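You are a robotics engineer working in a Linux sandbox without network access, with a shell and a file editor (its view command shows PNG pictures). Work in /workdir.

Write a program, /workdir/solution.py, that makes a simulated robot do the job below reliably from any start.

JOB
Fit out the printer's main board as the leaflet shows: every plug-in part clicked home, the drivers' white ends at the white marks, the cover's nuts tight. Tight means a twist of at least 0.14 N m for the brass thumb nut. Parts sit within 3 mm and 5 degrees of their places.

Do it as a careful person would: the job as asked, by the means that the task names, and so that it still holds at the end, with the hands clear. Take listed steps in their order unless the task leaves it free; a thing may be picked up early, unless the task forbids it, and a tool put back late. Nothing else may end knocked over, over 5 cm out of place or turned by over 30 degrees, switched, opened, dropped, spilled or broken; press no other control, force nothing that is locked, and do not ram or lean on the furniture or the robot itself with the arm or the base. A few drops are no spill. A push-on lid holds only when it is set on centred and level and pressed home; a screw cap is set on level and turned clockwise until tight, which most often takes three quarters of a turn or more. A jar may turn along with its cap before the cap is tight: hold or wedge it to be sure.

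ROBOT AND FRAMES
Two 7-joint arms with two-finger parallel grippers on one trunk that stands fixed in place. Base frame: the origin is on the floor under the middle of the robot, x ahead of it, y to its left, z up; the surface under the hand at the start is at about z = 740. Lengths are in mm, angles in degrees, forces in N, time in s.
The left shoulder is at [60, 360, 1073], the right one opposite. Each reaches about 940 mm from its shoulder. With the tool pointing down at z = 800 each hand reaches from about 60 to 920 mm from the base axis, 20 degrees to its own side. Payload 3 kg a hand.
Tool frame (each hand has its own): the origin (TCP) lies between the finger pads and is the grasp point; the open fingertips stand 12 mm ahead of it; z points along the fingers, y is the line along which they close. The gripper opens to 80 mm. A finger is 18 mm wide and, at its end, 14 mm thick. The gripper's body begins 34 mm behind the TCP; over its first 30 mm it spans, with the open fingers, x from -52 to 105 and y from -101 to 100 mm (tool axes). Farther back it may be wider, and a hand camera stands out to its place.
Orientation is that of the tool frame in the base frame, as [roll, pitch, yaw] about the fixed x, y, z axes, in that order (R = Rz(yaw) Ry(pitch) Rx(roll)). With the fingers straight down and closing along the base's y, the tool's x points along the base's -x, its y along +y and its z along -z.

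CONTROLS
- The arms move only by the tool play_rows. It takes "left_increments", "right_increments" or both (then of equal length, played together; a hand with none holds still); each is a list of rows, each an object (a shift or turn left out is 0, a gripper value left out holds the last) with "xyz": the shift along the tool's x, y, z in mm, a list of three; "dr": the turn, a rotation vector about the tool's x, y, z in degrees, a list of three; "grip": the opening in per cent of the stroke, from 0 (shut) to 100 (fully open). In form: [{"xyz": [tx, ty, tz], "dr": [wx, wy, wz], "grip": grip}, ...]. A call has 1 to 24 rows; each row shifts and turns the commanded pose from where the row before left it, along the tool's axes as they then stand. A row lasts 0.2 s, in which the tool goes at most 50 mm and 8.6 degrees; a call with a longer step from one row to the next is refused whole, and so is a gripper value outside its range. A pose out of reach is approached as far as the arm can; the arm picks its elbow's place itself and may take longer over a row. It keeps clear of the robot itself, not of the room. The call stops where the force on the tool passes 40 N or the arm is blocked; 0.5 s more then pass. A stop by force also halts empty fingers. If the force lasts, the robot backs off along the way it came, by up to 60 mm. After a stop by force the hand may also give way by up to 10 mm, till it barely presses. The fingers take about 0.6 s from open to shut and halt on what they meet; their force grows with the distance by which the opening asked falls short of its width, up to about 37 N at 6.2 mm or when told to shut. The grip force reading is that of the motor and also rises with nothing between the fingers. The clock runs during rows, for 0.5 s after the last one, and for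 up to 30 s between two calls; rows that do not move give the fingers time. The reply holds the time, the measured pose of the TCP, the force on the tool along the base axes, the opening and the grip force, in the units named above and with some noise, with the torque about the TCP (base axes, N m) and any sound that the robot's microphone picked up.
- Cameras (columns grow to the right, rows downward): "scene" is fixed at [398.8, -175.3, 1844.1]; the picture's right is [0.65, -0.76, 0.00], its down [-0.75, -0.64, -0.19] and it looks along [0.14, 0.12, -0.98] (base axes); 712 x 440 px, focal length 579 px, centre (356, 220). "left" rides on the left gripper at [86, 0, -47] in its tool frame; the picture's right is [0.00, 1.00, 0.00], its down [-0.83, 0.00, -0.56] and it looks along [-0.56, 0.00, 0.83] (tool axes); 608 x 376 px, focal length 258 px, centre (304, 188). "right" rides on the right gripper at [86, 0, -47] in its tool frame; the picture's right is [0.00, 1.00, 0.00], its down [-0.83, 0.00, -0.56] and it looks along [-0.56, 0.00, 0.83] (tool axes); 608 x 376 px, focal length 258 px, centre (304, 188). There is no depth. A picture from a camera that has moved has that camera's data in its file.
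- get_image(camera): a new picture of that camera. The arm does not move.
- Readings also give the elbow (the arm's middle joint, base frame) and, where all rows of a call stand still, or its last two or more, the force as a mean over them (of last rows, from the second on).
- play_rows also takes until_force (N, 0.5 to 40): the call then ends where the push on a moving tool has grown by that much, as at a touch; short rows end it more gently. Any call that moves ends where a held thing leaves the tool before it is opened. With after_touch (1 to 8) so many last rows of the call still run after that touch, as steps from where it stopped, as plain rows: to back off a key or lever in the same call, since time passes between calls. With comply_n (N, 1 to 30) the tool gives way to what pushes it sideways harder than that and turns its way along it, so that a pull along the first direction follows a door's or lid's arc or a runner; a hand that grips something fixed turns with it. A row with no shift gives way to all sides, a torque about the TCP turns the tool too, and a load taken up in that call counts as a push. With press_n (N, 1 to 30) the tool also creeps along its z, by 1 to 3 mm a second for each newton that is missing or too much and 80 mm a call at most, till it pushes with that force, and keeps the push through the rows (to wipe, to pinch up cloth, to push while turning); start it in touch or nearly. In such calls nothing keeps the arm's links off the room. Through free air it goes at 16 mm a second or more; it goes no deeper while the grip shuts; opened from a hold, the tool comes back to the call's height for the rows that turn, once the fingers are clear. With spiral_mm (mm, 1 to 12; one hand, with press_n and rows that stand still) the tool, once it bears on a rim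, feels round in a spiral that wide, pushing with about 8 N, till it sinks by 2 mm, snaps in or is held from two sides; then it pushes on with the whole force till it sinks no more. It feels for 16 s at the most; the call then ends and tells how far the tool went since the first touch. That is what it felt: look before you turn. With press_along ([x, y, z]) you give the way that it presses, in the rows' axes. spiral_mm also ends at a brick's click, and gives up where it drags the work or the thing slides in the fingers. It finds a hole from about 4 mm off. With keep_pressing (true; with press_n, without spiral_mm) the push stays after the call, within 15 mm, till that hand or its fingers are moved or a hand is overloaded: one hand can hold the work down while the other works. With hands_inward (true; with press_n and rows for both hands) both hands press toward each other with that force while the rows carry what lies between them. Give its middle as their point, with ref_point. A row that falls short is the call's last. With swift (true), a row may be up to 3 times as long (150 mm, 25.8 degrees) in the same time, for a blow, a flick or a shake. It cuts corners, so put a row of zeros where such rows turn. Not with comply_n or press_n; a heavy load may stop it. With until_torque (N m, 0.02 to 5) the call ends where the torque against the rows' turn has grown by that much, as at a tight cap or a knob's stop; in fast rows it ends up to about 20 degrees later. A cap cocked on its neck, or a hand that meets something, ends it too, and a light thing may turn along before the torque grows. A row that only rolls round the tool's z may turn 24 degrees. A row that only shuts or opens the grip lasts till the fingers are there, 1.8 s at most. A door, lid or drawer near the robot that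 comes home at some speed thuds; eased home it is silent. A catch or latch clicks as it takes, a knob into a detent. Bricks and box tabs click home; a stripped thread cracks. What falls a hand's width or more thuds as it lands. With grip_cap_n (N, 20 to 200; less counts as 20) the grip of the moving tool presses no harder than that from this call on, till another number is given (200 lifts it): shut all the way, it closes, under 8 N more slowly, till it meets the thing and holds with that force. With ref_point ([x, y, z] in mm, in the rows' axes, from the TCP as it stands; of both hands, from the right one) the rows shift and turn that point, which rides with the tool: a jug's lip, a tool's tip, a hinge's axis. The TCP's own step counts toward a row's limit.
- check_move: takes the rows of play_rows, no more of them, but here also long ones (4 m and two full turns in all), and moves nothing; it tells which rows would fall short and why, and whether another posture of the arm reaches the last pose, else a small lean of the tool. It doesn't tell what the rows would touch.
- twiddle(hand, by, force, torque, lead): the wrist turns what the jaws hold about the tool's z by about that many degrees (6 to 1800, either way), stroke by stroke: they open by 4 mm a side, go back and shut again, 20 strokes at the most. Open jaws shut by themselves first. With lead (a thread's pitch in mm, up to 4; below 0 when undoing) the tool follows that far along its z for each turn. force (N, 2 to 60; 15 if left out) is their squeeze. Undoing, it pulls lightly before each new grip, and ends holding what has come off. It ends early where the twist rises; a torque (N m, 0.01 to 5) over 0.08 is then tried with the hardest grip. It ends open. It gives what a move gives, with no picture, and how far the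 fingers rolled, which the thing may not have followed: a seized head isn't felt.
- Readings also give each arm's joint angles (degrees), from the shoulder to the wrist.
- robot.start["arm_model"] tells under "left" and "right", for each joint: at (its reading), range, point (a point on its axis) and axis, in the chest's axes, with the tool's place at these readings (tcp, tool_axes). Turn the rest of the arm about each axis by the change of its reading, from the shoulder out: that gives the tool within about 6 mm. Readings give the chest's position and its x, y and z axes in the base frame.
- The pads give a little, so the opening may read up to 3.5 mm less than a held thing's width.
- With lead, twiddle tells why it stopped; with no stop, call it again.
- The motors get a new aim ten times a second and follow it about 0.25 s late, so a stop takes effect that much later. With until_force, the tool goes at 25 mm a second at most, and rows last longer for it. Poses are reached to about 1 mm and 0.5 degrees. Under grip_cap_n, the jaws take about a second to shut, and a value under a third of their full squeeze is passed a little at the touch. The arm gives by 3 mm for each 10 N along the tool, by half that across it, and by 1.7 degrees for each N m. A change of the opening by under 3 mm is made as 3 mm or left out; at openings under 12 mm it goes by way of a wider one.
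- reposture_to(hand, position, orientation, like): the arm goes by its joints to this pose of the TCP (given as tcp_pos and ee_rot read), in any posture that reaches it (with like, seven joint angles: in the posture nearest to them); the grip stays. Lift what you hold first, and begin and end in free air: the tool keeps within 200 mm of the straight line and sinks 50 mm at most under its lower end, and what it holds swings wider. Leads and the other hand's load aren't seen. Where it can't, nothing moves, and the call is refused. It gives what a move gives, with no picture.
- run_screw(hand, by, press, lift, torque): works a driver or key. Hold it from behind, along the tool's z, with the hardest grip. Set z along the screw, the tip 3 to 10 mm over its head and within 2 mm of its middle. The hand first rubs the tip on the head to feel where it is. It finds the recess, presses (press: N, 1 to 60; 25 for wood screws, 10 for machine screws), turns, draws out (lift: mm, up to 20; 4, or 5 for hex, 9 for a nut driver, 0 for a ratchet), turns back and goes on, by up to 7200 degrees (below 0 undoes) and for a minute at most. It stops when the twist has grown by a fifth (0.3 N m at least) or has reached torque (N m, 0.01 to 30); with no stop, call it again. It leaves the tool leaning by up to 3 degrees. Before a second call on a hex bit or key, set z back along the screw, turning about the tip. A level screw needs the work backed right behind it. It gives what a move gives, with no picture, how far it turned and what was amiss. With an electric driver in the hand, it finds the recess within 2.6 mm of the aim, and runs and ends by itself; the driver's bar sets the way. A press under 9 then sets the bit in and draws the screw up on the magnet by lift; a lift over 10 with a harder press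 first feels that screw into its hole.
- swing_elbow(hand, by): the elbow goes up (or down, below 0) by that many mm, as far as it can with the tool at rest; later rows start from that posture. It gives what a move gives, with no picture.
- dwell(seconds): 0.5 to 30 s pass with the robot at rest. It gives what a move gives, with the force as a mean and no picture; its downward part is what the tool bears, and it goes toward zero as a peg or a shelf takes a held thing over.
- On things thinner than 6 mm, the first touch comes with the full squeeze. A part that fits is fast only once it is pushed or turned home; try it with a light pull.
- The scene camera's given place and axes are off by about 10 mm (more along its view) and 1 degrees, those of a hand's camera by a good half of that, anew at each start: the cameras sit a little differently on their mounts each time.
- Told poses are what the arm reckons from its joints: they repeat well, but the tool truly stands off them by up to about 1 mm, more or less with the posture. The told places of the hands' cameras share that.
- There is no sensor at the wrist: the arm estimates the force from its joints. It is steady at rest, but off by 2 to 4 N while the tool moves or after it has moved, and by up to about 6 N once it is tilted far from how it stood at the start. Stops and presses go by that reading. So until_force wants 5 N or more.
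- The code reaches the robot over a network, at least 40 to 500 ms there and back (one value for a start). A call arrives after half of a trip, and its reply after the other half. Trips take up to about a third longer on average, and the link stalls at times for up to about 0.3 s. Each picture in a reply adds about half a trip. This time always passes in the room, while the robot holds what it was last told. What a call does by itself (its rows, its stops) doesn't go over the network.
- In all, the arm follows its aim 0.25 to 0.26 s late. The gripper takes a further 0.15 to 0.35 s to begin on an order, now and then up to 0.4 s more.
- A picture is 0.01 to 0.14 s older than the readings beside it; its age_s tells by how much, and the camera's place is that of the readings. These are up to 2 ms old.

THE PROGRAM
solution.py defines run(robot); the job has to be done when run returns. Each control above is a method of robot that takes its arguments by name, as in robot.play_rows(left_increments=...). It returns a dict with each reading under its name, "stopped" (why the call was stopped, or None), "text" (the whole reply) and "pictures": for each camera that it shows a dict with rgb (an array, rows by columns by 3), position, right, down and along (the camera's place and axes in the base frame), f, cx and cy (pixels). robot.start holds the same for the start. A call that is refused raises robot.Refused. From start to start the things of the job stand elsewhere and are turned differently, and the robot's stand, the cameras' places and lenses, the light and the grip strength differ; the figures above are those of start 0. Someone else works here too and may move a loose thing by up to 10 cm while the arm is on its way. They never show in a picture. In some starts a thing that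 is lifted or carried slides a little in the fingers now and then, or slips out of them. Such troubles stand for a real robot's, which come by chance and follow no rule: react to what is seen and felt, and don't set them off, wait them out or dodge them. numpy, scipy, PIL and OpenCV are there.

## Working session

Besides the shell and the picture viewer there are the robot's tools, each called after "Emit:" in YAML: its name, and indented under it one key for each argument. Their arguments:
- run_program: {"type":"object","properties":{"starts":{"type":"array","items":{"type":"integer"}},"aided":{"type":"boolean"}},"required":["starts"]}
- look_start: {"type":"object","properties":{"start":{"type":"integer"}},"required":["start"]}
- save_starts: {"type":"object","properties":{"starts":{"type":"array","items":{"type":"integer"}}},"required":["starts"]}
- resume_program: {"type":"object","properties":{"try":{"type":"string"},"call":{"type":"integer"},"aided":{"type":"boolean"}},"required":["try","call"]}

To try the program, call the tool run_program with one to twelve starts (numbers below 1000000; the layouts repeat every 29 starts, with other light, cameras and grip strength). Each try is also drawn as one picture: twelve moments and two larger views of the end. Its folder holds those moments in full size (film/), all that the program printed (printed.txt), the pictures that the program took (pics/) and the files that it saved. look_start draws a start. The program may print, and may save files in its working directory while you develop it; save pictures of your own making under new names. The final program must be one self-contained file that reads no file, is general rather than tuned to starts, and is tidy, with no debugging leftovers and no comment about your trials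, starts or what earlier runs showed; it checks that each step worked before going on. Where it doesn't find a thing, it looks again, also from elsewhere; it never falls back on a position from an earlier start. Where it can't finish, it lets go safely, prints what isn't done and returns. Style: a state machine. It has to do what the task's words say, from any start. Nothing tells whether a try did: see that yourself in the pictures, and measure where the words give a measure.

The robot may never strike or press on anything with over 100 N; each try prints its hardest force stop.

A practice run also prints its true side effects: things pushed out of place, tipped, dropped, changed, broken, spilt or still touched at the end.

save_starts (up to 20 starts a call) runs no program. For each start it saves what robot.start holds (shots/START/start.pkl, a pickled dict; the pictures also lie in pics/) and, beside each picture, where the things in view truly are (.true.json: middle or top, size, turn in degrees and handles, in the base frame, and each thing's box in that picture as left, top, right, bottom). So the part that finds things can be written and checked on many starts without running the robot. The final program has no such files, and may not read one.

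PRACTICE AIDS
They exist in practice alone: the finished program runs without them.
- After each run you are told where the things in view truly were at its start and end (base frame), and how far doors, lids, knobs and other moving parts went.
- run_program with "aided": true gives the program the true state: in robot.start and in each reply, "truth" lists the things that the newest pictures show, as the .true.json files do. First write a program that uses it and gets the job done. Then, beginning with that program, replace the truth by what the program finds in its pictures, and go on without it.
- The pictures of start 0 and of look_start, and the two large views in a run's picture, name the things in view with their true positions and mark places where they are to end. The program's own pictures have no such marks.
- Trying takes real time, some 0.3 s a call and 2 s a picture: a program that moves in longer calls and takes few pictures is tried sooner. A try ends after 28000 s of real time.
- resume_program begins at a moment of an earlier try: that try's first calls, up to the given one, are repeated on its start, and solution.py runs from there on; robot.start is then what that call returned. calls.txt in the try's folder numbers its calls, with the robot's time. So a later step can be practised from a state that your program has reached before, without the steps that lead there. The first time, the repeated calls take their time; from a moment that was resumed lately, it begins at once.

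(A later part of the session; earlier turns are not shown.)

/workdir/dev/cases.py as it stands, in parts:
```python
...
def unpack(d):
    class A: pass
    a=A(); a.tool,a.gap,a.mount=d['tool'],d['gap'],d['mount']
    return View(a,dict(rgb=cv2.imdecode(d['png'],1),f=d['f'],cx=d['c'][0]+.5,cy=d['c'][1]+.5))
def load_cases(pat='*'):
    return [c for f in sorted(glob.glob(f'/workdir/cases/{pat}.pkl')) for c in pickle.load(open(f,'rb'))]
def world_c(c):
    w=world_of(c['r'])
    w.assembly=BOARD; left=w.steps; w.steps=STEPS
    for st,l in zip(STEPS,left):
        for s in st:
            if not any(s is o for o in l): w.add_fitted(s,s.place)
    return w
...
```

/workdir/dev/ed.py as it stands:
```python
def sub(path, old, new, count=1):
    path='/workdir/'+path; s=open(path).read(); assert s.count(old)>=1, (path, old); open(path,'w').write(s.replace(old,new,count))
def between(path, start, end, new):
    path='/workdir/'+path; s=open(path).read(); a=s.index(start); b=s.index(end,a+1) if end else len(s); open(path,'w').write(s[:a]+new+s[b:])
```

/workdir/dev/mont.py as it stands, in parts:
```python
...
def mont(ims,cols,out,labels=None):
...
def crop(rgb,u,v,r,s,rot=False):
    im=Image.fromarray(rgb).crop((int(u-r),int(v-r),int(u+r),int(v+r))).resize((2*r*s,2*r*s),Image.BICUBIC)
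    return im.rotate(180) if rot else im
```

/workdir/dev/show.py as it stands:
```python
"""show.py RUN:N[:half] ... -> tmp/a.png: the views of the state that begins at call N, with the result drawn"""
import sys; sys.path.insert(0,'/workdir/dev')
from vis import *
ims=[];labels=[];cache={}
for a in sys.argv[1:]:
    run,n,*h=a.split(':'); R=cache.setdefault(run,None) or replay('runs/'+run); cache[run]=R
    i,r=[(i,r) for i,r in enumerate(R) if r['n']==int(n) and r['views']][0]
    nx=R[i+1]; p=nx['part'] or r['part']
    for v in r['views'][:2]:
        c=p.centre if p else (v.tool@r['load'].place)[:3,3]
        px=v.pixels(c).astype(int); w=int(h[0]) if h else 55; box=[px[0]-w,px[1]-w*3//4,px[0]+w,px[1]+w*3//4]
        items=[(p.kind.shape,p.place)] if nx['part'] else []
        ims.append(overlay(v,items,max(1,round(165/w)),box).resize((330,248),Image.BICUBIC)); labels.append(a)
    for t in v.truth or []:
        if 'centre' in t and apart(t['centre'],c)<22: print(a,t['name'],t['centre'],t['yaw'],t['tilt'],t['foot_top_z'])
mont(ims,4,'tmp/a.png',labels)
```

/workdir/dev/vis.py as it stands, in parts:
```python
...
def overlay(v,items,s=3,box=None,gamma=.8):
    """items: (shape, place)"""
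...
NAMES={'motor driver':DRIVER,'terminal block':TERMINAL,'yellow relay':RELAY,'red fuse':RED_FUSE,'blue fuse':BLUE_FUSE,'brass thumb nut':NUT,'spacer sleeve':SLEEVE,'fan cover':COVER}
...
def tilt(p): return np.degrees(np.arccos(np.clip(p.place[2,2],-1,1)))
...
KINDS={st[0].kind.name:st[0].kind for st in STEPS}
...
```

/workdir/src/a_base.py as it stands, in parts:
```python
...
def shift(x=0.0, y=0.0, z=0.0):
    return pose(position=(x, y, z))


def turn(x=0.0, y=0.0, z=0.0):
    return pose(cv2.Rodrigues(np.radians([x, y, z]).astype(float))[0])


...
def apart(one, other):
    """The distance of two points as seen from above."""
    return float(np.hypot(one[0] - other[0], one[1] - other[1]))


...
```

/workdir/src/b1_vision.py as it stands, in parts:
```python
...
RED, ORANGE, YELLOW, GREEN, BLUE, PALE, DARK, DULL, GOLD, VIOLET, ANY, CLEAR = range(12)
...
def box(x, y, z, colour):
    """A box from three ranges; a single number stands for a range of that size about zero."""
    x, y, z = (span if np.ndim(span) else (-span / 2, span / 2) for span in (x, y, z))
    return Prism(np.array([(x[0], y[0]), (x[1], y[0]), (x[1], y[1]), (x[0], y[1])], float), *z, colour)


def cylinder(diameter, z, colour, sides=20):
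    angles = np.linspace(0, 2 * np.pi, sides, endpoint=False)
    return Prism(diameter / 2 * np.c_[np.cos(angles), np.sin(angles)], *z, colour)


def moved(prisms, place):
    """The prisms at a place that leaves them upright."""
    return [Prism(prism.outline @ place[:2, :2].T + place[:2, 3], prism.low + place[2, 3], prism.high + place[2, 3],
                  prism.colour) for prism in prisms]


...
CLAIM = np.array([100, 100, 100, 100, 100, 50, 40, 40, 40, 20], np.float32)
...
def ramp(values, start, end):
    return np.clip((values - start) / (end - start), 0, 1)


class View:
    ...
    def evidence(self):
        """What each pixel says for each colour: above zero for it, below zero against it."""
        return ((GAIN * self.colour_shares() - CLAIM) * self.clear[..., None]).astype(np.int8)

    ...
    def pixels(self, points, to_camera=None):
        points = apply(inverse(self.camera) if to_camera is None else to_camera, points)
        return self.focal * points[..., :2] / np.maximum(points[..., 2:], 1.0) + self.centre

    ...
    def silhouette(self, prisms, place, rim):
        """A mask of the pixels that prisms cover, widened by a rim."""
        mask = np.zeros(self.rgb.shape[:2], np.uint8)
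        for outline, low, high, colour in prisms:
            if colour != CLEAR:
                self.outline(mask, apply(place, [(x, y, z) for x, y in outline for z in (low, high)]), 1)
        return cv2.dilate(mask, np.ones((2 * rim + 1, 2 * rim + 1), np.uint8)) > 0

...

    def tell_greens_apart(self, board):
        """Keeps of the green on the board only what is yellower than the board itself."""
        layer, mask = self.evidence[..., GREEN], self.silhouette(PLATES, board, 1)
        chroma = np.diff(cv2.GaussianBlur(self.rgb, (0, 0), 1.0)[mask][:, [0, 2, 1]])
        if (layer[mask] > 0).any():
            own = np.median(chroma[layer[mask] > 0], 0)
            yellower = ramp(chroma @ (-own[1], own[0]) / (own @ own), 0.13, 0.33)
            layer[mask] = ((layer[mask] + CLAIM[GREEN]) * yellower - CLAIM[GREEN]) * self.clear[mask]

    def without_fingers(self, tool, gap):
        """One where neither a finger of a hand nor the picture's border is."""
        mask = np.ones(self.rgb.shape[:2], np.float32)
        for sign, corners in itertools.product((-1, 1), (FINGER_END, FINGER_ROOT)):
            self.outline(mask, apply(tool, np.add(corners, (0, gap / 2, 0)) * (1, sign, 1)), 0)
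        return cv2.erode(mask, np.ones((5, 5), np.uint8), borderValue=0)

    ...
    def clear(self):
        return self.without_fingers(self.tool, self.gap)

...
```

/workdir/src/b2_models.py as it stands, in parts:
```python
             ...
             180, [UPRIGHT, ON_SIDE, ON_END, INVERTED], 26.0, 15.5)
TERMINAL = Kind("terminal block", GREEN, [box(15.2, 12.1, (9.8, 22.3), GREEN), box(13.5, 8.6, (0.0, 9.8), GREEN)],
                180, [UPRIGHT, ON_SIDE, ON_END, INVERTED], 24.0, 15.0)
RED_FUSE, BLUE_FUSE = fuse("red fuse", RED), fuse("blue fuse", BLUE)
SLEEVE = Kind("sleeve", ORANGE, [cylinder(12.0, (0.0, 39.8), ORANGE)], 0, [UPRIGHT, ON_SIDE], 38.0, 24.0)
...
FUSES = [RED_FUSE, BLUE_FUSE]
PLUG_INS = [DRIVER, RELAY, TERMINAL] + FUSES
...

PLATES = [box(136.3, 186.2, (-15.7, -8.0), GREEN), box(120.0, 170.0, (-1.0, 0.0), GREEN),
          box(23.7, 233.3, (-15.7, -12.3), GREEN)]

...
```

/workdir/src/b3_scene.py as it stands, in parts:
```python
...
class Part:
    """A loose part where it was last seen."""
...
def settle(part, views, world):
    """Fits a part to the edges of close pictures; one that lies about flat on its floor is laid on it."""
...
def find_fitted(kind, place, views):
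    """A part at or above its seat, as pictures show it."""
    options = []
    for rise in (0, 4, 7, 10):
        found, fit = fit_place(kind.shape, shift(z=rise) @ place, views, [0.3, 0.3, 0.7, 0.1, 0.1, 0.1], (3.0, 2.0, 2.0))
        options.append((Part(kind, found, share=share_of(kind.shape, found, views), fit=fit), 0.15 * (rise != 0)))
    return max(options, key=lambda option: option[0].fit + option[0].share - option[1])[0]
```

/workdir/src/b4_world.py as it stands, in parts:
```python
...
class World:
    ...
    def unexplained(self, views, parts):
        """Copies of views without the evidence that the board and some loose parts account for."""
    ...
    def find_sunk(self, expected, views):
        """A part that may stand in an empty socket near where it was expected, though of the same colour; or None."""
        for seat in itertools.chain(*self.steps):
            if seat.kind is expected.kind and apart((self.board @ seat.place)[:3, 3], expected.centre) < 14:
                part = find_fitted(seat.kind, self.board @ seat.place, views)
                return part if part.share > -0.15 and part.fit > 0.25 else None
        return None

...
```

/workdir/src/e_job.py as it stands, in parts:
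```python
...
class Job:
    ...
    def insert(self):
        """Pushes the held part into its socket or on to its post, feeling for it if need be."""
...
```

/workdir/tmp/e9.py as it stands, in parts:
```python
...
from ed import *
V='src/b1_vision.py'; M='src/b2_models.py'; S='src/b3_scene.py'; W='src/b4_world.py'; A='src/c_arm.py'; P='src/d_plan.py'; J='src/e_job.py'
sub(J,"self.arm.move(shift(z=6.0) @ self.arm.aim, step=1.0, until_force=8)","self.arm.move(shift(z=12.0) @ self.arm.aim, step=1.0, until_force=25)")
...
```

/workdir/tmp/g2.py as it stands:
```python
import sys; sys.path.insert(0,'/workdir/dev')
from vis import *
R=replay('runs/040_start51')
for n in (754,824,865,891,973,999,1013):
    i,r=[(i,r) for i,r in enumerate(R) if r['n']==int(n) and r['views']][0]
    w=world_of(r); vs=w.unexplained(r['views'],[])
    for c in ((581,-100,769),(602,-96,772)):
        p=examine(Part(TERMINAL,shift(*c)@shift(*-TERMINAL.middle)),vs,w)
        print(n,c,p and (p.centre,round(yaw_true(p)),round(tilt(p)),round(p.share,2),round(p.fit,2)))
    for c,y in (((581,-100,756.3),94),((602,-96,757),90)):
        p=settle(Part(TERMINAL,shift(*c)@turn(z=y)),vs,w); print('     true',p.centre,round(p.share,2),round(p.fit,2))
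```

```bash
cd /workdir; export OMP_NUM_THREADS=1 OPENBLAS_NUM_THREADS=1; cp -r src tmp/src_041; python - <<'E'
import sys; sys.path.insert(0,'dev')
from ed import *
sub('src/b2_models.py','''[box(15.2, 12.1, (9.8, 22.3), GREEN), box(13.5, 8.6, (0.0, 9.8), GREEN)],
''','''[box(15.2, 12.1, (9.8, 22.3), GREEN), box(13.5, 8.6, (0.0, 9.8), GREEN)]
                + [moved([cylinder(4.6, (22.3, 22.5), ANY, 8)], shift(x))[0] for x in (-3.8, 3.8)],
''',1)
between('src/b1_vision.py','    def tell_greens_apart','    def without_fingers','''    def tell_greens_apart(self, board):
        """Keeps of the green on the board only what is yellower than the board itself. Shaded green says nothing."""
        layer, mask = self.evidence[..., GREEN], self.silhouette(PLATES, board, 1)
        red, green, blue = cv2.GaussianBlur(self.rgb, (0, 0), 1.0)[mask].T
        chroma, greenish = np.c_[blue - red, green - blue], layer[mask] > 0
        if greenish.any():
            own = np.median(chroma[greenish], 0)
            yellower = ramp(chroma @ (-own[1], own[0]) / (own @ own), 0.13, 0.33)
            shaded = ramp(green / np.median(green[greenish]), 0.9, 0.75)
            layer[mask] = ((layer[mask] + CLAIM[GREEN]) * np.maximum(yellower, shaded / 2) - CLAIM[GREEN]) * self.clear[mask]

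''')
E
sed -n '/def tell_greens/,/def without/p' src/b1_vision.py; time python dev/tlook.py '0*' $(cat tmp/names_t.txt) > tmp/t_after.txt; tail -n1 tmp/t_after.txt; paste -d'\n' <(sed 's/ [0-9]*s / /' tmp/t_before.txt) <(sed 's/ [0-9]*s / /' tmp/t_after.txt) | uniq -u | grep "terminal" | cut -c1-190
```

```text
    def tell_greens_apart(self, board):
        """Keeps of the green on the board only what is yellower than the board itself. Shaded green says nothing."""
        layer, mask = self.evidence[..., GREEN], self.silhouette(PLATES, board, 1)
        red, green, blue = cv2.GaussianBlur(self.rgb, (0, 0), 1.0)[mask].T
        chroma, greenish = np.c_[blue - red, green - blue], layer[mask] > 0
        if greenish.any():
            own = np.median(chroma[greenish], 0)
            yellower = ramp(chroma @ (-own[1], own[0]) / (own @ own), 0.13, 0.33)
            shaded = ramp(green / np.median(green[greenish]), 0.9, 0.75)
            layer[mask] = ((layer[mask] + CLAIM[GREEN]) * np.maximum(yellower, shaded / 2) - CLAIM[GREEN]) * self.clear[mask]

    def without_fingers(self, tool, gap):
89 cases 25 bad; cpu mean 2.8 max 10.1
023_start11:388 terminal block d0.7 a0 t0 s0.88 f0.50
023_start11:388 terminal block d0.6 a0 t0 s0.99 f0.53
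023_start12:325 terminal block d0.4 a2 t0 s0.91 f0.61
023_start12:325 terminal block d0.4 a2 t0 s0.99 f0.63
023_start13:327 terminal block d0.4 a0 t0 s0.89 f0.82
023_start13:327 terminal block d0.4 a0 t0 s1.00 f0.80
023_start4:351 terminal block d0.6 a2 t0 s0.84 f0.62
023_start4:351 terminal block d0.5 a2 t0 s0.95 f0.60
023_start5:279 terminal block d0.4 a1 t0 s0.90 f0.59
023_start5:279 terminal block d0.4 a1 t0 s0.95 f0.62
023_start5:316 terminal block d0.7 a1 t0 s0.95 f0.59
023_start5:316 terminal block d0.7 a1 t0 s0.97 f0.64
023_start6:317 terminal block d0.5 a0 t0 s0.92 f0.57
023_start6:317 terminal block d0.4 a1 t0 s1.00 f0.60
023_start6:330 terminal block d1.3 a1 t0 s0.15 f0.37
023_start6:330 terminal block d1.1 a1 t0 s0.21 f0.43
023_start6:356 terminal block d0.4 a1 t0 s0.92 f0.57
023_start6:356 terminal block d0.4 a1 t0 s0.99 f0.64
023_start6:394 terminal block d0.4 a0 t90 s1.00 f0.43
023_start6:394 terminal block d0.4 a0 t90 s1.00 f0.39
023_start7:351 terminal block d1.0 a2 t0 s0.86 f0.63
023_start7:351 terminal block d0.9 a2 t0 s0.96 f0.68
024_start16:326 terminal block d1.5 a2 t0 s0.14 f0.53
024_start16:326 terminal block d1.2 a2 t0 s0.23 f0.59
024_start16:352 terminal block d1.3 a1 t0 s0.15 f0.44
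024_start16:352 terminal block d0.9 a1 t0 s0.25 f0.56
024_start17:448 terminal block d0.9 a2 t0 s0.89 f0.64
024_start17:448 terminal block d0.8 a2 t0 s0.99 f0.66
026_start15:496 terminal block d1.4 a1 t0 s0.91 f0.65
026_start15:496 terminal block d1.3 a1 t0 s0.99 f0.72
026_start15:573 terminal block d0.9 a0 t90 s0.69 f0.59
026_start15:573 terminal block d0.9 a0 t90 s0.80 f0.55
026_start15:622 terminal block d1.3 a1 t0 s0.84 f0.57
026_start15:622 terminal block d1.2 a1 t0 s0.96 f0.59
026_start18:479 terminal block d0.9 a1 t0 s0.38 f0.51
026_start18:479 terminal block d0.9 a1 t0 s0.56 f0.57
026_start18:528 terminal block d0.4 a1 t0 s0.87 f0.68
026_start18:528 terminal block d0.3 a1 t0 s0.95 f0.65
026_start19:535 terminal block d0.5 a0 t0 s0.89 f0.73
026_start19:535 terminal block d0.4 a0 t0 s0.99 f0.73
026_start19:567 MISSED terminal block [602.0, -68.0, 769.0] t0
026_start19:567 terminal block d0.7 a1 t0 s0.04 f0.51
026_start19:590 MISSED terminal block [602.0, -68.0, 769.0] t0
026_start19:590 terminal block d1.1 a1 t0 s0.06 f0.49
026_start19:626 MISSED terminal block [602.0, -68.0, 769.0] t0
026_start19:626 terminal block d1.3 a0 t0 s0.05 f0.52
026_start19:649 terminal block d1.8 a0 t0 s-0.13 f0.38
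026_start19:649 terminal block d1.5 a0 t0 s0.10 f0.46
026_start19:682 terminal block d0.9 a0 t90 s0.98 f0.62
026_start19:682 terminal block d1.0 a0 t90 s0.97 f0.55
040_start49:711 terminal block d0.4 a0 t0 s0.96 f0.81
040_start49:711 terminal block d0.4 a0 t0 s0.98 f0.81
040_start49:818 terminal block d1.3 a0 t90 s0.99 f0.67
040_start49:818 terminal block d1.3 a0 t90 s1.00 f0.63
040_start49:928 terminal block d1.7 a0 t90 s0.96 f0.63
040_start49:928 terminal block d1.7 a0 t90 s0.97 f0.62
040_start51:218 FALSE terminal block [ 678. -211.  755.] s0.34
040_start51:254 FALSE terminal block [ 621. -213.  759.] s0.46
040_start51:254 FALSE terminal block [ 616. -212.  761.] s0.52
040_start51:364 MISSED blue fuse [626.0, -168.0, 759.0] t90; FALSE terminal block [ 622. -216.  750.] s0.65
040_start51:364 MISSED blue fuse [626.0, -168.0, 759.0] t90; FALSE terminal block [ 622. -216.  750.] s0.65; FALSE terminal block [ 671. -212.  755.] s0.31
040_start51:394 blue fuse d1.2 a0 t90 s0.53 f0.77; FALSE terminal block [ 623. -217.  745.] s0.61
040_start51:394 blue fuse d1.2 a0 t90 s0.53 f0.77; FALSE terminal block [ 623. -217.  745.] s0.61; FALSE terminal block [ 561. -180.  759.] s0.42
040_start51:439 FALSE terminal block [ 629. -211.  757.] s0.57
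040_start51:439 FALSE terminal block [ 630. -210.  757.] s0.56
040_start51:444 terminal block d167.1 a5 t90 s0.66 f0.37; FALSE terminal block [ 629. -212.  755.] s0.66
040_start51:444 terminal block d167.5 a78 t90 s0.72 f0.37; FALSE terminal block [ 623. -214.  755.] s0.72
040_start51:455 terminal block d170.5 a67 t90 s0.41 f0.24; FALSE terminal block [ 623. -215.  753.] s0.41
040_start51:455 terminal block d167.1 a25 t90 s0.41 f0.32; FALSE terminal block [ 621. -217.  765.] s0.41
040_start51:466 terminal block d168.9 a90 t90 s0.65 f0.22; FALSE terminal block [ 624. -214.  754.] s0.65
040_start51:466 terminal block d168.9 a90 t90 s0.66 f0.22; FALSE terminal block [ 624. -214.  754.] s0.66
040_start51:529 blue fuse d1.3 a0 t90 s0.67 f0.88; FALSE terminal block [ 622. -213.  757.] s0.60; FALSE terminal block [ 567. -208.  755.] s0.36
040_start51:529 blue fuse d1.3 a0 t90 s0.67 f0.88; FALSE terminal block [ 623. -214.  757.] s0.61; FALSE terminal block [ 567. -208.  755.] s0.36
040_start51:545 terminal block d169.7 a37 t90 s0.65 f0.22; FALSE terminal block [ 676. -211.  755.] s0.31; FALSE terminal block [ 625. -217.  753.] s0.65
040_start51:545 terminal block d171.7 a8 t90 s0.73 f0.21; FALSE terminal block [ 676. -211.  755.] s0.32; FALSE terminal block [ 632. -216.  748.] s0.73
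040_start51:740 terminal block d0.5 a2 t0 s0.86 f0.69
040_start51:740 terminal block d0.4 a2 t0 s0.98 f0.70
040_start51:754 MISSED terminal block [581.0, -100.0, 767.0] t0; FALSE terminal block [ 621. -212.  761.] s0.67; FALSE sleeve [674.  15. 772.] s0.43
040_start51:754 MISSED terminal block [581.0, -100.0, 767.0] t0; FALSE terminal block [ 622. -212.  757.] s0.64; FALSE sleeve [674.  15. 772.] s0.43; FALSE terminal block [ 561. -159.  747.]
040_start51:758 terminal block d125.3 a97 t0 s0.71 f0.23; FALSE terminal block [ 681. -211.  755.] s0.33; FALSE terminal block [ 632. -216.  748.] s0.71
040_start51:758 terminal block d125.5 a100 t0 s0.80 f0.37; FALSE terminal block [ 679. -211.  755.] s0.36; FALSE terminal block [ 624. -215.  745.] s0.80
040_start51:762 FALSE terminal block [ 626. -228.  748.] s0.31
040_start51:806 terminal block d121.3 a90 t0 s0.31 f0.22; FALSE terminal block [ 624. -211.  755.] s0.31
040_start51:820 terminal block d118.6 a109 t0 s0.36 f0.40; FALSE terminal block [ 621. -212.  755.] s0.36
040_start51:865 MISSED terminal block [581.0, -100.0, 767.0] t0; MISSED terminal block [602.0, -96.0, 769.0] t0; FALSE terminal block [ 620. -212.  759.] s0.62; FALSE sleeve [673.   8. 776.]
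040_start51:865 terminal block d0.6 a0 t0 s-0.08 f0.59; MISSED terminal block [581.0, -100.0, 767.0] t0; FALSE terminal block [ 623. -213.  753.] s0.57; FALSE sleeve [673.   8. 776.] s0.42
040_start51:973 MISSED terminal block [581.0, -100.0, 767.0] t0; MISSED terminal block [602.0, -96.0, 769.0] t0; FALSE sleeve [701.   2. 783.] s0.41; FALSE sleeve [688.  20. 779.] s0.41
040_start51:973 terminal block d5.2 a148 t0 s0.36 f0.43; MISSED terminal block [602.0, -96.0, 769.0] t0; FALSE sleeve [701.   2. 783.] s0.41; FALSE sleeve [688.  20. 779.] s0.41
040_start51:999 MISSED terminal block [581.0, -100.0, 767.0] t0; MISSED terminal block [602.0, -96.0, 769.0] t0; FALSE sleeve [688.   8. 774.] s0.38; FALSE terminal block [ 562. -171.  759.]
040_start51:999 MISSED terminal block [581.0, -100.0, 767.0] t0; MISSED terminal block [602.0, -96.0, 769.0] t0; FALSE sleeve [688.   8. 774.] s0.38
040_start53:524 terminal block d0.9 a2 t0 s0.87 f0.71
040_start53:524 terminal block d0.9 a2 t0 s0.97 f0.72
040_start53:547 terminal block d1.1 a2 t0 s0.88 f0.70
040_start53:547 terminal block d1.0 a2 t0 s0.96 f0.77
040_start53:563 terminal block d0.7 a2 t0 s0.86 f0.57
040_start53:563 terminal block d0.6 a1 t0 s0.97 f0.60
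040_start55:483 terminal block d2.5 a10 t10 s-0.10 f0.32
040_start55:483 terminal block d3.0 a10 t10 s-0.12 f0.28
040_start55:500 terminal block d1.1 a0 t0 s-0.08 f0.56
040_start55:500 terminal block d1.1 a0 t0 s-0.03 f0.57
040_start55:513 terminal block d1.6 a1 t0 s0.89 f0.69
040_start55:513 terminal block d1.6 a1 t0 s0.99 f0.72
040_start55:557 terminal block d0.7 a0 t90 s0.99 f0.79
040_start55:557 terminal block d0.7 a0 t90 s0.99 f0.75
040_start55:602 terminal block d0.9 a0 t90 s0.77 f0.79
040_start55:602 terminal block d1.0 a0 t90 s0.78 f0.78
040_start56:612 terminal block d0.9 a2 t0 s0.87 f0.64
040_start56:612 terminal block d0.8 a2 t0 s0.97 f0.65
040_start74:704 terminal block d1.0 a3 t0 s0.91 f0.50
040_start74:704 terminal block d0.9 a3 t0 s0.99 f0.55
real	2m11.479s
user	4m11.183s
sys	0m2.977s
```

```bash
cd /workdir; export OMP_NUM_THREADS=1 OPENBLAS_NUM_THREADS=1; python tmp/g2.py; cat > tmp/g8.py <<'E'
import sys; sys.path.insert(0,'/workdir/dev')
from cases import *
ims=[];lab=[]
for c in load_cases('040_start51'):
    if c['name'].split(':')[1] not in('754','891','758'): continue
    w=world_c(c); vs=[unpack(d) for d in c['views']]
    P=np.array((581,-100,767.)) if c['name'][-3:]!='758' else np.array((622,-213,755.))
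    for v,u in zip(vs,w.unexplained(vs,[])):
        px=v.pixels(P).astype(int); box=(px[0]-40,px[1]-40,px[0]+40,px[1]+40)
        ims.append(overlay(v,[(TERMINAL.shape,shift(581,-100.5,755.6)@turn(z=94))],4,box)); lab.append(c['name'])
        e=u.evidence[...,GREEN].astype(float); ims.append(Image.fromarray(np.clip(128+e*1.27,0,255).astype('uint8')).convert('RGB').crop(box).resize((320,320))); lab.append('')
mont(ims,4,'tmp/a.png',lab)
E
python tmp/g8.py && echo ok
```

```text
754 (581, -100, 769) (array([585.99, -99.  , 767.88]), 17, 147, np.float64(0.24), 0.39)
754 (602, -96, 772) (array([ 586.18, -102.87,  768.1 ]), -19, 146, np.float64(0.27), 0.4)
     true [ 581.06 -100.51  771.65] 0.17 0.68
     true [602.48 -94.75 771.62] -0.34 0.28
824 (581, -100, 769) (array([ 581.45, -100.71,  771.59]), 93, 0, np.float64(0.27), 0.73)
824 (602, -96, 772) (array([ 584.42, -101.75,  771.49]), -120, 13, np.float64(0.21), 0.24)
     true [ 581.45 -100.72  771.59] 0.27 0.73
     true [602.74 -96.61 771.61] -0.31 0.31
865 (581, -100, 769) (array([584.11, -97.42, 770.95]), 51, 148, np.float64(0.27), 0.43)
865 (602, -96, 772) (array([ 583.03, -102.08,  779.96]), 1, 27, np.float64(0.18), 0.33)
     true [ 581.22 -100.54  771.65] 0.17 0.62
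     true [602.1  -95.89 773.73] -0.09 0.73
891 (581, -100, 769) (array([584.38, -99.15, 771.61]), 148, 0, np.float64(0.16), 0.3)
891 (602, -96, 772) (array([ 584.78, -100.13,  770.29]), -175, 123, np.float64(0.09), 0.38)
     true [ 581.43 -100.82  771.6 ] 0.17 0.72
     true [602.41 -96.67 771.66] 0.02 0.59
973 (581, -100, 769) (array([586.05, -96.17, 767.04]), 40, 144, np.float64(0.37), 0.47)
973 (602, -96, 772) (array([584.37, -99.72, 774.95]), 173, 133, np.float64(0.22), 0.35)
     true [ 581.02 -100.38  771.58] 0.22 0.63
     true [602.11 -95.5  771.65] -0.16 0.57
999 (581, -100, 769) (array([587.43, -99.1 , 767.19]), 14, 143, np.float64(0.2), 0.35)
999 (602, -96, 772) (array([ 583.21, -102.35,  775.96]), -171, 115, np.float64(0.07), 0.39)
     true [ 581.36 -100.95  771.63] -0.01 0.7
     true [602.27 -95.99 772.93] -0.02 0.58
1013 (581, -100, 769) (array([ 581.21, -100.22,  771.61]), 94, 0, np.float64(0.16), 0.79)
1013 (602, -96, 772) (array([584.45, -98.65, 774.27]), -180, 116, np.float64(0.16), 0.38)
     true [ 581.21 -100.22  771.61] 0.16 0.79
     true [602.37 -95.25 771.64] -0.16 0.57
ok
```

View /workdir/tmp/a.png

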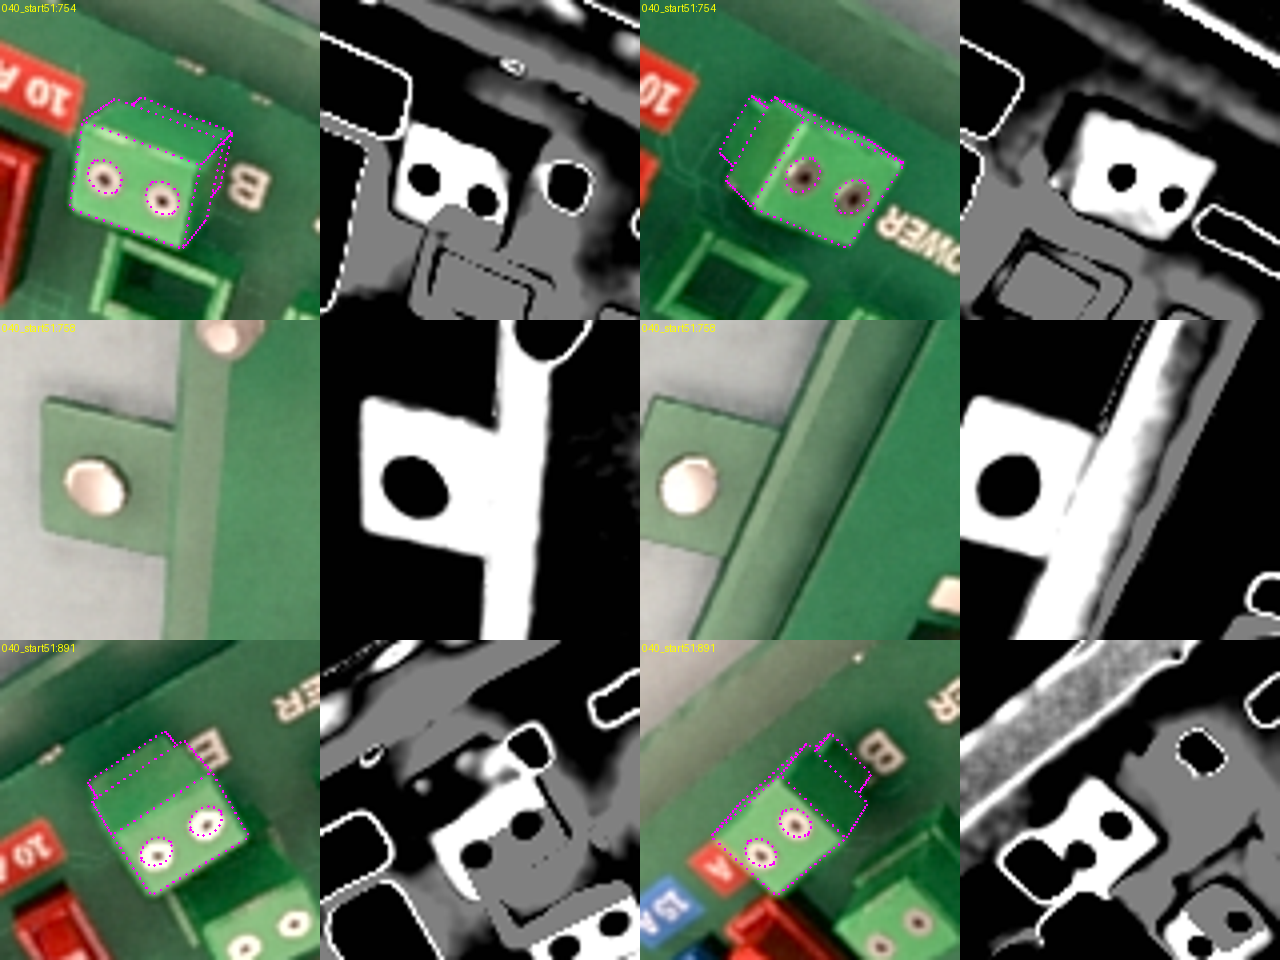

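```bash
cd /workdir; export OMP_NUM_THREADS=1 OPENBLAS_NUM_THREADS=1; python - <<'E'
import sys; sys.path.insert(0,'dev')
from ed import *
between('src/b1_vision.py','    def tell_greens_apart','    def without_fingers','''    def tell_greens_apart(self, board):
        """Keeps of the green on the board what is yellower than the board itself. Its base and shade say nothing."""
        layer, mask = self.evidence[..., GREEN], self.silhouette(PLATES, board, 1)
        red, green, blue = cv2.GaussianBlur(self.rgb, (0, 0), 1.0)[mask].T
        chroma, greenish = np.c_[blue - red, green - blue], layer[mask] > 0
        if greenish.any():
            own = np.median(chroma[greenish], 0)
            yellower = ramp(chroma @ (-own[1], own[0]) / (own @ own), 0.13, 0.33)
            shaded = ramp(green / np.median(green[greenish]), 0.9, 0.75)
            trust = np.clip(yellower, 0.25 + 0.25 * shaded, 0.5 + 0.5 * self.silhouette(PLATES[:1], board, 0)[mask])
            layer[mask] = ((layer[mask] + CLAIM[GREEN]) * trust - CLAIM[GREEN]) * self.clear[mask]

''')
sub('src/b2_models.py','''PLATES = [box(136.3, 186.2, (-15.7, -8.0), GREEN), box(120.0, 170.0, (-1.0, 0.0), GREEN),
''','''PLATES = [box(120.0, 170.0, (-1.0, 0.0), GREEN), box(136.3, 186.2, (-15.7, -8.0), GREEN),
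''',1)
E
grep -n "PLATES\|prisms\[" src/*.py dev/*.py | cut -c1-160; time python dev/tlook.py '0*' $(cat tmp/names_t.txt) > tmp/t_after2.txt; tail -n1 tmp/t_after2.txt; grep -E "terminal" tmp/t_after2.txt | grep -vE "s(0\.9|1\.0)" | cut -c1-190
```

```text
src/b1_vision.py:193:        layer, mask = self.evidence[..., GREEN], self.silhouette(PLATES, board, 1)
src/b1_vision.py:200:            trust = np.clip(yellower, 0.25 + 0.25 * shaded, 0.5 + 0.5 * self.silhouette(PLATES[:1], board, 0)[mask])
src/b2_models.py:24:        self.shape, self.rough = Shape(prisms, max(1.0, np.ptp(prisms[-1].outline) / 50)), Shape(prisms, 3.0)
src/b2_models.py:51:FAN = Shape(COVER.shape.prisms[:1])
src/b2_models.py:76:PLATES = [box(120.0, 170.0, (-1.0, 0.0), GREEN), box(136.3, 186.2, (-15.7, -8.0), GREEN),
src/b2_models.py:81:    prisms = list(PLATES)
src/b4_world.py:104:            view.explain(self.assembly.prisms[len(PLATES):], self.board)
89 cases 15 bad; cpu mean 2.3 max 8.9
023_start6:330 1s terminal block d1.1 a1 t0 s0.21 f0.43
023_start6:356 3s terminal block d0.4 a1 t0 s0.84 f0.64
024_start16:326 2s terminal block d1.2 a2 t0 s0.23 f0.59
024_start16:352 1s terminal block d0.9 a1 t0 s0.25 f0.56
026_start15:510 1s terminal block d231.8 a41 t0 s-0.12 f0.27
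026_start15:573 2s terminal block d0.9 a0 t90 s0.80 f0.55
026_start18:479 2s terminal block d0.9 a1 t0 s0.60 f0.57
026_start19:567 1s terminal block d0.7 a1 t0 s0.10 f0.51
026_start19:590 2s terminal block d1.1 a1 t0 s0.11 f0.49
026_start19:626 1s terminal block d1.3 a0 t0 s0.10 f0.52
026_start19:649 1s terminal block d1.5 a0 t0 s0.12 f0.46
040_start49:739 1s terminal block d142.8 a49 t0 s-0.11 f0.31
040_start49:921 2s terminal block d66.3 a90 t90 s-0.13 f0.33
040_start49:977 1s terminal block d100.3 a90 t90 s-0.08 f0.25
040_start51:754 3s terminal block d0.5 a0 t0 s0.32 f0.67; FALSE sleeve [674.  15. 772.] s0.43
040_start51:824 7s terminal block d0.9 a1 t0 s0.35 f0.73
040_start51:865 3s terminal block d0.6 a0 t0 s0.04 f0.59; MISSED terminal block [581.0, -100.0, 767.0] t0; FALSE sleeve [673.   8. 776.] s0.42
040_start51:891 7s MISSED terminal block [581.0, -100.0, 767.0] t0; MISSED terminal block [602.0, -96.0, 769.0] t0
040_start51:943 5s MISSED terminal block [602.0, -96.0, 769.0] t0; FALSE sleeve [679.  35. 764.] s0.44; FALSE sleeve [716.  17. 763.] s0.44
040_start51:973 8s terminal block d6.0 a145 t0 s0.33 f0.50; MISSED terminal block [602.0, -96.0, 769.0] t0; FALSE sleeve [701.   2. 783.] s0.41; FALSE sleeve [688.  20. 779.] s0.41
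040_start51:999 6s MISSED terminal block [581.0, -100.0, 767.0] t0; MISSED terminal block [602.0, -96.0, 769.0] t0; FALSE sleeve [688.   8. 774.] s0.38
040_start51:1006 2s MISSED terminal block [602.0, -96.0, 769.0] t0
040_start51:1013 6s MISSED terminal block [581.0, -100.0, 767.0] t0; MISSED terminal block [602.0, -96.0, 769.0] t0; FALSE sleeve [694.  11. 769.] s0.35
040_start55:483 2s terminal block d3.0 a10 t10 s-0.05 f0.28
040_start55:500 1s terminal block d1.1 a0 t0 s0.05 f0.57
040_start55:528 1s terminal block d174.8 a90 t90 s-0.13 f0.28
040_start55:602 2s terminal block d1.0 a0 t90 s0.80 f0.78
real	1m47.806s
user	3m23.295s
sys	0m3.379s
```

```bash
cd /workdir; export OMP_NUM_THREADS=1 OPENBLAS_NUM_THREADS=1; cat > tmp/g9.py <<'E'
import sys; sys.path.insert(0,'/workdir/dev')
from cases import *
from multiprocessing import Pool
def one(c):
    out=[]; w=world_c(c); vs=None; e=Part(KINDS[c['expected'][0]],c['expected'][1])
    for s in itertools.chain(*w.steps):
        P=w.board@s.place
        if s.kind not in [TERMINAL]+FUSES or apart(P[:3,3],e.centre)>(35 if s.kind is TERMINAL else 25): continue
        vs=vs or w.unexplained([unpack(d) for d in c['views']],[])
        T=[t for t in c['truth'] if NAMES[t['name']] is s.kind and apart(t['centre'],P[:3,3])<5]
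        p=find_fitted(s.kind,P,vs); q=settle(p,vs,w)
        out.append((s.kind.name,bool(T),round(p.share,2),round(p.fit,2),round(q.share,2),round(q.fit,2),round(apart(q.centre,p.centre),1),round(tilt(q)),c['name'],T and T[0]['tilt']))
    return out
C=[c for c in load_cases('0*') if c['state']=='look' and len(c['views'])>1 and c['expected'] and apart(c['expected'][1][:3,3],c['r']['board'][:3,3])<90]
with Pool(2) as P: R=sum(P.map(one,C,1),[])
for r in sorted(R,key=lambda r:(r[0],r[1],r[2]+r[3])): print(*r)
E
python tmp/g9.py
```

```text
blue fuse False -0.4 0.37 -0.4 0.38 0.2 0 040_start55:256 []
blue fuse False -0.32 0.33 -0.28 0.46 0.3 4 040_start74:415 []
blue fuse False -0.31 0.33 -0.32 0.32 0.2 0 040_start55:310 []
blue fuse False -0.39 0.44 -0.37 0.4 0.2 0 040_start51:254 []
blue fuse False -0.35 0.44 -0.35 0.45 0.1 0 040_start51:529 []
blue fuse False -0.36 0.46 -0.34 0.46 1.2 0 040_start51:360 []
blue fuse False -0.3 0.42 -0.24 0.45 0.8 0 040_start74:490 []
blue fuse False -0.25 0.4 -0.21 0.48 1.0 0 040_start55:282 []
blue fuse False -0.2 0.39 -0.19 0.38 0.5 0 040_start55:288 []
blue fuse False -0.32 0.55 -0.35 0.55 1.2 0 026_start14:217 []
blue fuse False -0.39 0.63 -0.37 0.56 0.0 0 026_start14:264 []
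red fuse False -0.45 0.3 -0.41 0.35 0.4 0 040_start74:490 []
red fuse False -0.49 0.34 -0.5 0.35 0.2 0 040_start74:415 []
red fuse False -0.56 0.5 -0.55 0.5 0.3 0 040_start55:256 []
red fuse False -0.49 0.45 -0.47 0.51 0.2 0 040_start50:470 []
red fuse False -0.42 0.39 -0.41 0.39 0.1 0 040_start51:529 []
red fuse False -0.43 0.41 -0.42 0.41 0.1 0 040_start53:418 []
red fuse False -0.47 0.45 -0.49 0.31 0.1 0 026_start19:260 []
red fuse False -0.41 0.39 -0.42 0.4 0.2 0 040_start51:360 []
red fuse False -0.45 0.44 -0.46 0.4 0.4 0 026_start19:420 []
red fuse False -0.42 0.41 -0.43 0.41 0.6 0 040_start55:310 []
red fuse False -0.48 0.48 -0.47 0.47 0.5 0 040_start49:633 []
red fuse False -0.55 0.56 -0.56 0.56 0.0 0 026_start14:217 []
red fuse False -0.39 0.4 -0.36 0.43 1.1 0 040_start50:444 []
red fuse False -0.39 0.41 -0.35 0.54 0.5 6 040_start50:418 []
red fuse False -0.41 0.44 -0.43 0.43 0.8 0 026_start18:157 []
red fuse False -0.57 0.6 -0.56 0.58 0.1 0 026_start19:476 []
red fuse False -0.4 0.44 -0.4 0.39 0.4 0 040_start50:396 []
red fuse False -0.57 0.61 -0.56 0.56 0.3 0 026_start14:264 []
red fuse False -0.44 0.51 -0.46 0.38 0.1 0 040_start50:303 []
red fuse False -0.41 0.53 -0.43 0.53 0.3 0 040_start56:479 []
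red fuse False -0.16 0.34 -0.17 0.39 1.5 3 040_start50:496 []
red fuse False -0.39 0.63 -0.39 0.62 0.1 0 040_start50:373 []
red fuse False -0.33 0.61 -0.3 0.65 0.4 0 026_start16:88 []
red fuse True 0.28 0.51 0.29 0.67 0.6 4 026_start17:272 4
terminal block False -0.23 0.21 -0.22 0.29 0.9 0 040_start51:865 []
terminal block False -0.15 0.14 -0.14 0.24 1.2 0 023_start6:330 []
terminal block False -0.24 0.24 -0.22 0.32 1.5 0 040_start51:754 []
terminal block False -0.23 0.25 -0.22 0.32 0.8 0 040_start53:418 []
terminal block False -0.21 0.25 -0.22 0.34 1.5 0 040_start51:943 []
terminal block False -0.19 0.24 -0.18 0.28 1.0 0 040_start51:754 []
terminal block False -0.15 0.2 -0.17 0.31 1.8 3 026_start15:510 []
terminal block False -0.14 0.23 -0.13 0.29 1.0 0 024_start16:326 []
terminal block False -0.14 0.23 -0.15 0.25 0.3 0 040_start74:490 []
terminal block False -0.14 0.24 -0.13 0.26 0.6 0 040_start55:602 []
terminal block False -0.14 0.25 -0.14 0.29 1.7 0 040_start74:600 []
terminal block False -0.12 0.23 -0.13 0.25 0.8 0 026_start18:157 []
terminal block False -0.1 0.22 -0.08 0.39 0.9 0 024_start15:226 []
terminal block False -0.11 0.24 -0.09 0.35 2.0 0 026_start15:569 []
terminal block False -0.1 0.24 -0.08 0.25 2.0 0 040_start50:470 []
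terminal block False -0.14 0.28 -0.14 0.28 0.7 0 026_start16:88 []
terminal block False -0.13 0.28 -0.11 0.39 1.1 0 026_start15:432 []
terminal block False -0.12 0.27 -0.1 0.31 1.8 0 026_start15:510 []
terminal block False -0.13 0.28 -0.14 0.28 0.4 0 040_start55:528 []
terminal block False -0.15 0.31 -0.14 0.35 1.2 0 040_start49:739 []
terminal block False -0.15 0.31 -0.14 0.32 0.3 0 040_start51:824 []
terminal block False -0.11 0.27 -0.1 0.26 0.6 0 040_start50:418 []
terminal block False -0.08 0.25 -0.08 0.35 1.0 0 040_start49:977 []
terminal block False -0.1 0.27 -0.11 0.28 0.1 0 026_start18:479 []
terminal block False -0.1 0.27 -0.08 0.35 0.6 0 040_start56:479 []
terminal block False -0.14 0.32 -0.14 0.31 0.3 0 040_start55:500 []
terminal block False -0.1 0.28 -0.1 0.31 0.8 0 024_start15:205 []
terminal block False -0.1 0.29 -0.09 0.44 1.2 0 024_start15:215 []
terminal block False -0.1 0.29 -0.1 0.35 0.1 0 026_start15:573 []
terminal block False -0.12 0.31 -0.12 0.3 0.4 0 026_start19:483 []
terminal block False -0.14 0.33 -0.16 0.43 2.2 7 026_start19:567 []
terminal block False -0.11 0.31 -0.11 0.33 0.5 0 040_start49:739 []
terminal block False -0.13 0.33 -0.13 0.35 0.2 0 040_start49:921 []
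terminal block False -0.1 0.31 -0.09 0.33 1.0 0 024_start15:239 []
terminal block False -0.1 0.31 -0.1 0.3 0.4 0 026_start15:569 []
terminal block False -0.09 0.3 -0.07 0.31 1.2 0 026_start19:476 []
terminal block False -0.15 0.36 -0.14 0.37 1.5 0 026_start19:626 []
terminal block False -0.08 0.3 -0.09 0.29 1.1 0 040_start50:373 []
terminal block False -0.1 0.32 -0.1 0.31 0.5 0 024_start19:304 []
terminal block False -0.1 0.32 -0.11 0.32 0.1 0 040_start49:633 []
terminal block False -0.15 0.37 -0.14 0.31 0.1 0 040_start55:483 []
terminal block False -0.07 0.3 -0.04 0.45 0.6 0 024_start15:239 []
terminal block False -0.1 0.33 -0.09 0.34 1.0 0 024_start15:170 []
terminal block False -0.09 0.32 -0.08 0.41 1.7 0 024_start15:194 []
terminal block False -0.11 0.35 -0.11 0.36 0.1 0 026_start15:114 []
terminal block False -0.09 0.34 -0.1 0.32 0.4 0 026_start19:420 []
terminal block False -0.09 0.34 -0.1 0.32 0.3 0 026_start19:590 []
terminal block False -0.09 0.34 -0.09 0.33 0.1 0 026_start19:649 []
terminal block False -0.11 0.37 -0.11 0.38 0.1 0 024_start15:159 []
terminal block False -0.1 0.36 -0.09 0.4 1.2 0 024_start15:182 []
terminal block False -0.08 0.34 -0.07 0.34 1.3 0 040_start50:303 []
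terminal block False -0.09 0.36 -0.09 0.41 0.4 0 026_start17:272 []
terminal block False -0.03 0.31 -0.08 0.41 1.4 0 024_start15:215 []
terminal block False -0.05 0.34 -0.09 0.35 0.8 0 024_start15:205 []
terminal block False -0.04 0.34 -0.04 0.46 1.0 0 024_start15:226 []
terminal block False -0.08 0.39 -0.1 0.41 0.2 0 026_start15:114 []
terminal block False -0.09 0.4 -0.1 0.36 0.7 0 024_start17:151 []
terminal block False -0.06 0.4 -0.07 0.37 0.1 0 024_start15:170 []
terminal block False -0.06 0.4 -0.06 0.34 0.1 0 024_start15:182 []
terminal block False -0.05 0.41 -0.05 0.42 0.1 0 024_start15:194 []
terminal block False -0.06 0.43 -0.06 0.42 0.2 0 024_start15:159 []
terminal block True -0.05 0.28 -0.04 0.32 0.6 0 040_start55:483 10
terminal block True 0.12 0.46 0.1 0.45 0.3 0 026_start19:649 0
terminal block True 0.11 0.49 0.13 0.51 0.1 0 026_start19:590 0
terminal block True 0.1 0.51 0.11 0.49 0.1 0 026_start19:567 0
terminal block True 0.1 0.52 0.09 0.46 0.5 0 026_start19:626 0
terminal block True -0.01 0.63 -0.03 0.57 0.4 0 040_start51:1013 0
terminal block True 0.05 0.57 0.06 0.6 0.2 0 040_start55:500 0
terminal block True 0.04 0.59 0.04 0.73 0.1 3 040_start51:865 0
terminal block True 0.04 0.59 0.01 0.53 0.4 0 040_start51:943 0
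terminal block True 0.09 0.54 0.09 0.59 0.1 0 040_start51:999 0
terminal block True 0.21 0.43 0.22 0.42 0.4 0 023_start6:330 0
terminal block True 0.0 0.64 -0.01 0.57 0.3 0 040_start51:973 0
terminal block True 0.11 0.64 0.09 0.59 0.5 0 040_start51:891 0
terminal block True 0.25 0.56 0.25 0.56 0.1 0 024_start16:352 0
terminal block True 0.23 0.59 0.24 0.59 0.0 0 024_start16:326 0
```

```bash
cd /workdir; export OMP_NUM_THREADS=1 OPENBLAS_NUM_THREADS=1; sed -i 's/p=find_fitted(s.kind,P,vs); q=settle(p,vs,w)/p=find_fitted(s.kind,P,vs); q=max((find_fitted(s.kind,P@shift(z=s.entry)@turn(*l)@shift(z=2-s.entry),vs) for l in ((10,0),(-10,0),(0,10),(0,-10))),key=lambda q:q.share+q.fit)/; s/key=lambda r:(r\[0\],r\[1\],r\[2\]+r\[3\])/key=lambda r:(r[0],r[1],r[4]+r[5])/' tmp/g9.py; python tmp/g9.py > tmp/o.txt; grep "fuse False" tmp/o.txt | awk '{print $6+$7}' | sort -n | tail -n3; grep "block False" tmp/o.txt | tail -n 8; grep True tmp/o.txt; python dev/show.py 040_start55:483:40
```

```text
0.22
0.22
0.25
terminal block False -0.06 0.43 -0.04 0.36 1.9 10 024_start15:159 []
terminal block False -0.08 0.34 -0.08 0.4 1.3 10 040_start50:303 []
terminal block False -0.1 0.27 -0.07 0.39 1.5 10 040_start56:479 []
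terminal block False -0.11 0.37 -0.09 0.42 2.0 10 024_start15:159 []
terminal block False -0.09 0.36 -0.07 0.41 0.9 10 026_start17:272 []
terminal block False -0.04 0.34 -0.03 0.38 1.4 10 024_start15:226 []
terminal block False -0.09 0.34 -0.07 0.42 1.5 10 026_start19:420 []
terminal block False -0.1 0.32 -0.09 0.44 1.5 10 040_start49:633 []
red fuse True 0.28 0.51 0.3 0.58 0.1 10 026_start17:272 4
terminal block True 0.04 0.59 -0.08 0.36 2.1 10 040_start51:943 0
terminal block True 0.04 0.59 -0.06 0.36 1.8 10 040_start51:865 0
terminal block True 0.0 0.64 -0.07 0.37 1.8 10 040_start51:973 0
terminal block True 0.11 0.49 0.03 0.31 1.1 10 026_start19:590 0
terminal block True 0.05 0.57 -0.02 0.38 2.0 10 040_start55:500 0
terminal block True 0.12 0.46 0.06 0.31 1.1 10 026_start19:649 0
terminal block True 0.11 0.64 0.03 0.34 1.1 10 040_start51:891 0
terminal block True -0.01 0.63 -0.02 0.4 1.7 10 040_start51:1013 0
terminal block True 0.1 0.52 0.04 0.36 0.7 10 026_start19:626 0
terminal block True 0.21 0.43 0.21 0.23 1.8 10 023_start6:330 0
terminal block True 0.1 0.51 0.06 0.38 1.4 10 026_start19:567 0
terminal block True 0.25 0.56 0.15 0.32 1.4 10 024_start16:352 0
terminal block True 0.23 0.59 0.13 0.34 1.6 10 024_start16:326 0
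terminal block True 0.09 0.54 0.07 0.41 0.7 10 040_start51:999 0
terminal block True -0.05 0.28 0.06 0.63 1.5 10 040_start55:483 10
040_start55:483:40 terminal block [602.0, 6.0, 771.0] 90.0 10 [758.0, 784.0]
```

```bash
cd /workdir; export OMP_NUM_THREADS=1 OPENBLAS_NUM_THREADS=1; python - <<'E'
import sys; sys.path.insert(0,'dev')
from ed import *
between('src/b4_world.py','    def find_sunk','    def survey','''    def find_sunk(self, expected, views):
        """A part that stands or leans in an empty socket near where it was expected, though of its colour; or None."""
        for seat in itertools.chain(*self.steps):
            place = self.board @ seat.place
            if seat.kind is expected.kind and apart(place[:3, 3], expected.centre) < 14:
                leaning = [place @ shift(z=seat.entry) @ turn(*lean) @ shift(z=2.0 - seat.entry)
                           for lean in ((10, 0), (-10, 0), (0, 10), (0, -10)) if seat.kind in PLUG_INS]
                options = [find_fitted(seat.kind, option, views) for option in [place] + leaning]
                part = max(options, key=lambda option: option.share + option.fit - 0.1 * (option is not options[0]))
                return part if part.share > -0.15 and part.share + part.fit > 0.47 else None
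        return None

''')
E
time python dev/tlook.py '0*' hard > tmp/t_hard.txt; cat tmp/t_hard.txt | cut -c1-200
```

```text
024_start15:159 6s driver d2.4 a9 t93 s0.85 f0.47
024_start15:170 8s driver d2.3 a11 t93 s0.80 f0.54
024_start17:364 1s MISSED terminal block [552.0, -124.0, 748.0] t90
024_start17:886 2s nut d99.0 a99 tNone s0.94 f0.65
026_start14:680 1s nut d99.0 a99 tNone s0.97 f0.68
026_start14:719 1s nut d99.0 a99 tNone s0.97 f0.70
026_start14:733 1s nut d99.0 a99 tNone s0.98 f0.79
026_start15:794 1s FALSE sleeve [721.  82. 745.] s0.99
026_start15:873 3s cover d99.0 a99 tNone s0.67 f0.73
026_start19:211 2s relay d0.6 a0 t90 s0.94 f0.65; MISSED blue fuse [487.0, -161.0, 743.0] t90
026_start19:979 1s nut d219.2 a3 t0 s0.96 f0.74
040_start49:1003 1s terminal block d2.1 a0 t90 s0.98 f0.66
040_start49:1308 3s nut d218.6 a0 t0 s0.98 f0.79
040_start51:201 5s relay d2.7 a21 t25 s0.83 f0.53
040_start51:360 5s FALSE sleeve [661. -23. 806.] s0.42
040_start51:754 3s terminal block d0.5 a0 t0 s0.32 f0.67; FALSE sleeve [674.  15. 772.] s0.43
040_start51:766 4s terminal block d0.6 a0 t90 s0.99 f0.72; MISSED terminal block [581.0, -100.0, 767.0] t0; FALSE sleeve [611. -13. 809.] s0.40
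040_start51:891 9s MISSED terminal block [581.0, -100.0, 767.0] t0; MISSED terminal block [602.0, -96.0, 769.0] t0
040_start51:943 7s MISSED terminal block [602.0, -96.0, 769.0] t0; FALSE sleeve [679.  35. 764.] s0.44; FALSE sleeve [716.  17. 763.] s0.44
040_start53:144 11s driver d1.7 a1 t79 s0.78 f0.68; FALSE terminal block [645. -96. 767.] s0.41
040_start53:284 7s driver d1.4 a3 t93 s0.56 f0.57; FALSE nut [515.  17. 748.] s0.54
040_start53:951 1s nut d99.0 a99 tNone s0.92 f0.71
040_start55:256 2s MISSED blue fuse [600.0, -50.0, 766.0] t98
040_start55:921 5s cover d0.8 a0 t0 s0.60 f0.68; FALSE nut [739.  79. 750.] s0.48
040_start56:942 1s nut d56.4 a180 t180 s0.99 f0.68
040_start56:1186 1s nut d99.0 a99 tNone s0.99 f0.71
040_start74:964 1s sleeve d99.0 a99 tNone s0.80 f0.57; FALSE sleeve [731. -94. 774.] s0.80
230 cases 27 bad; cpu mean 3.1 max 11.9
real	6m2.340s
user	11m46.146s
sys	0m5.043s
```

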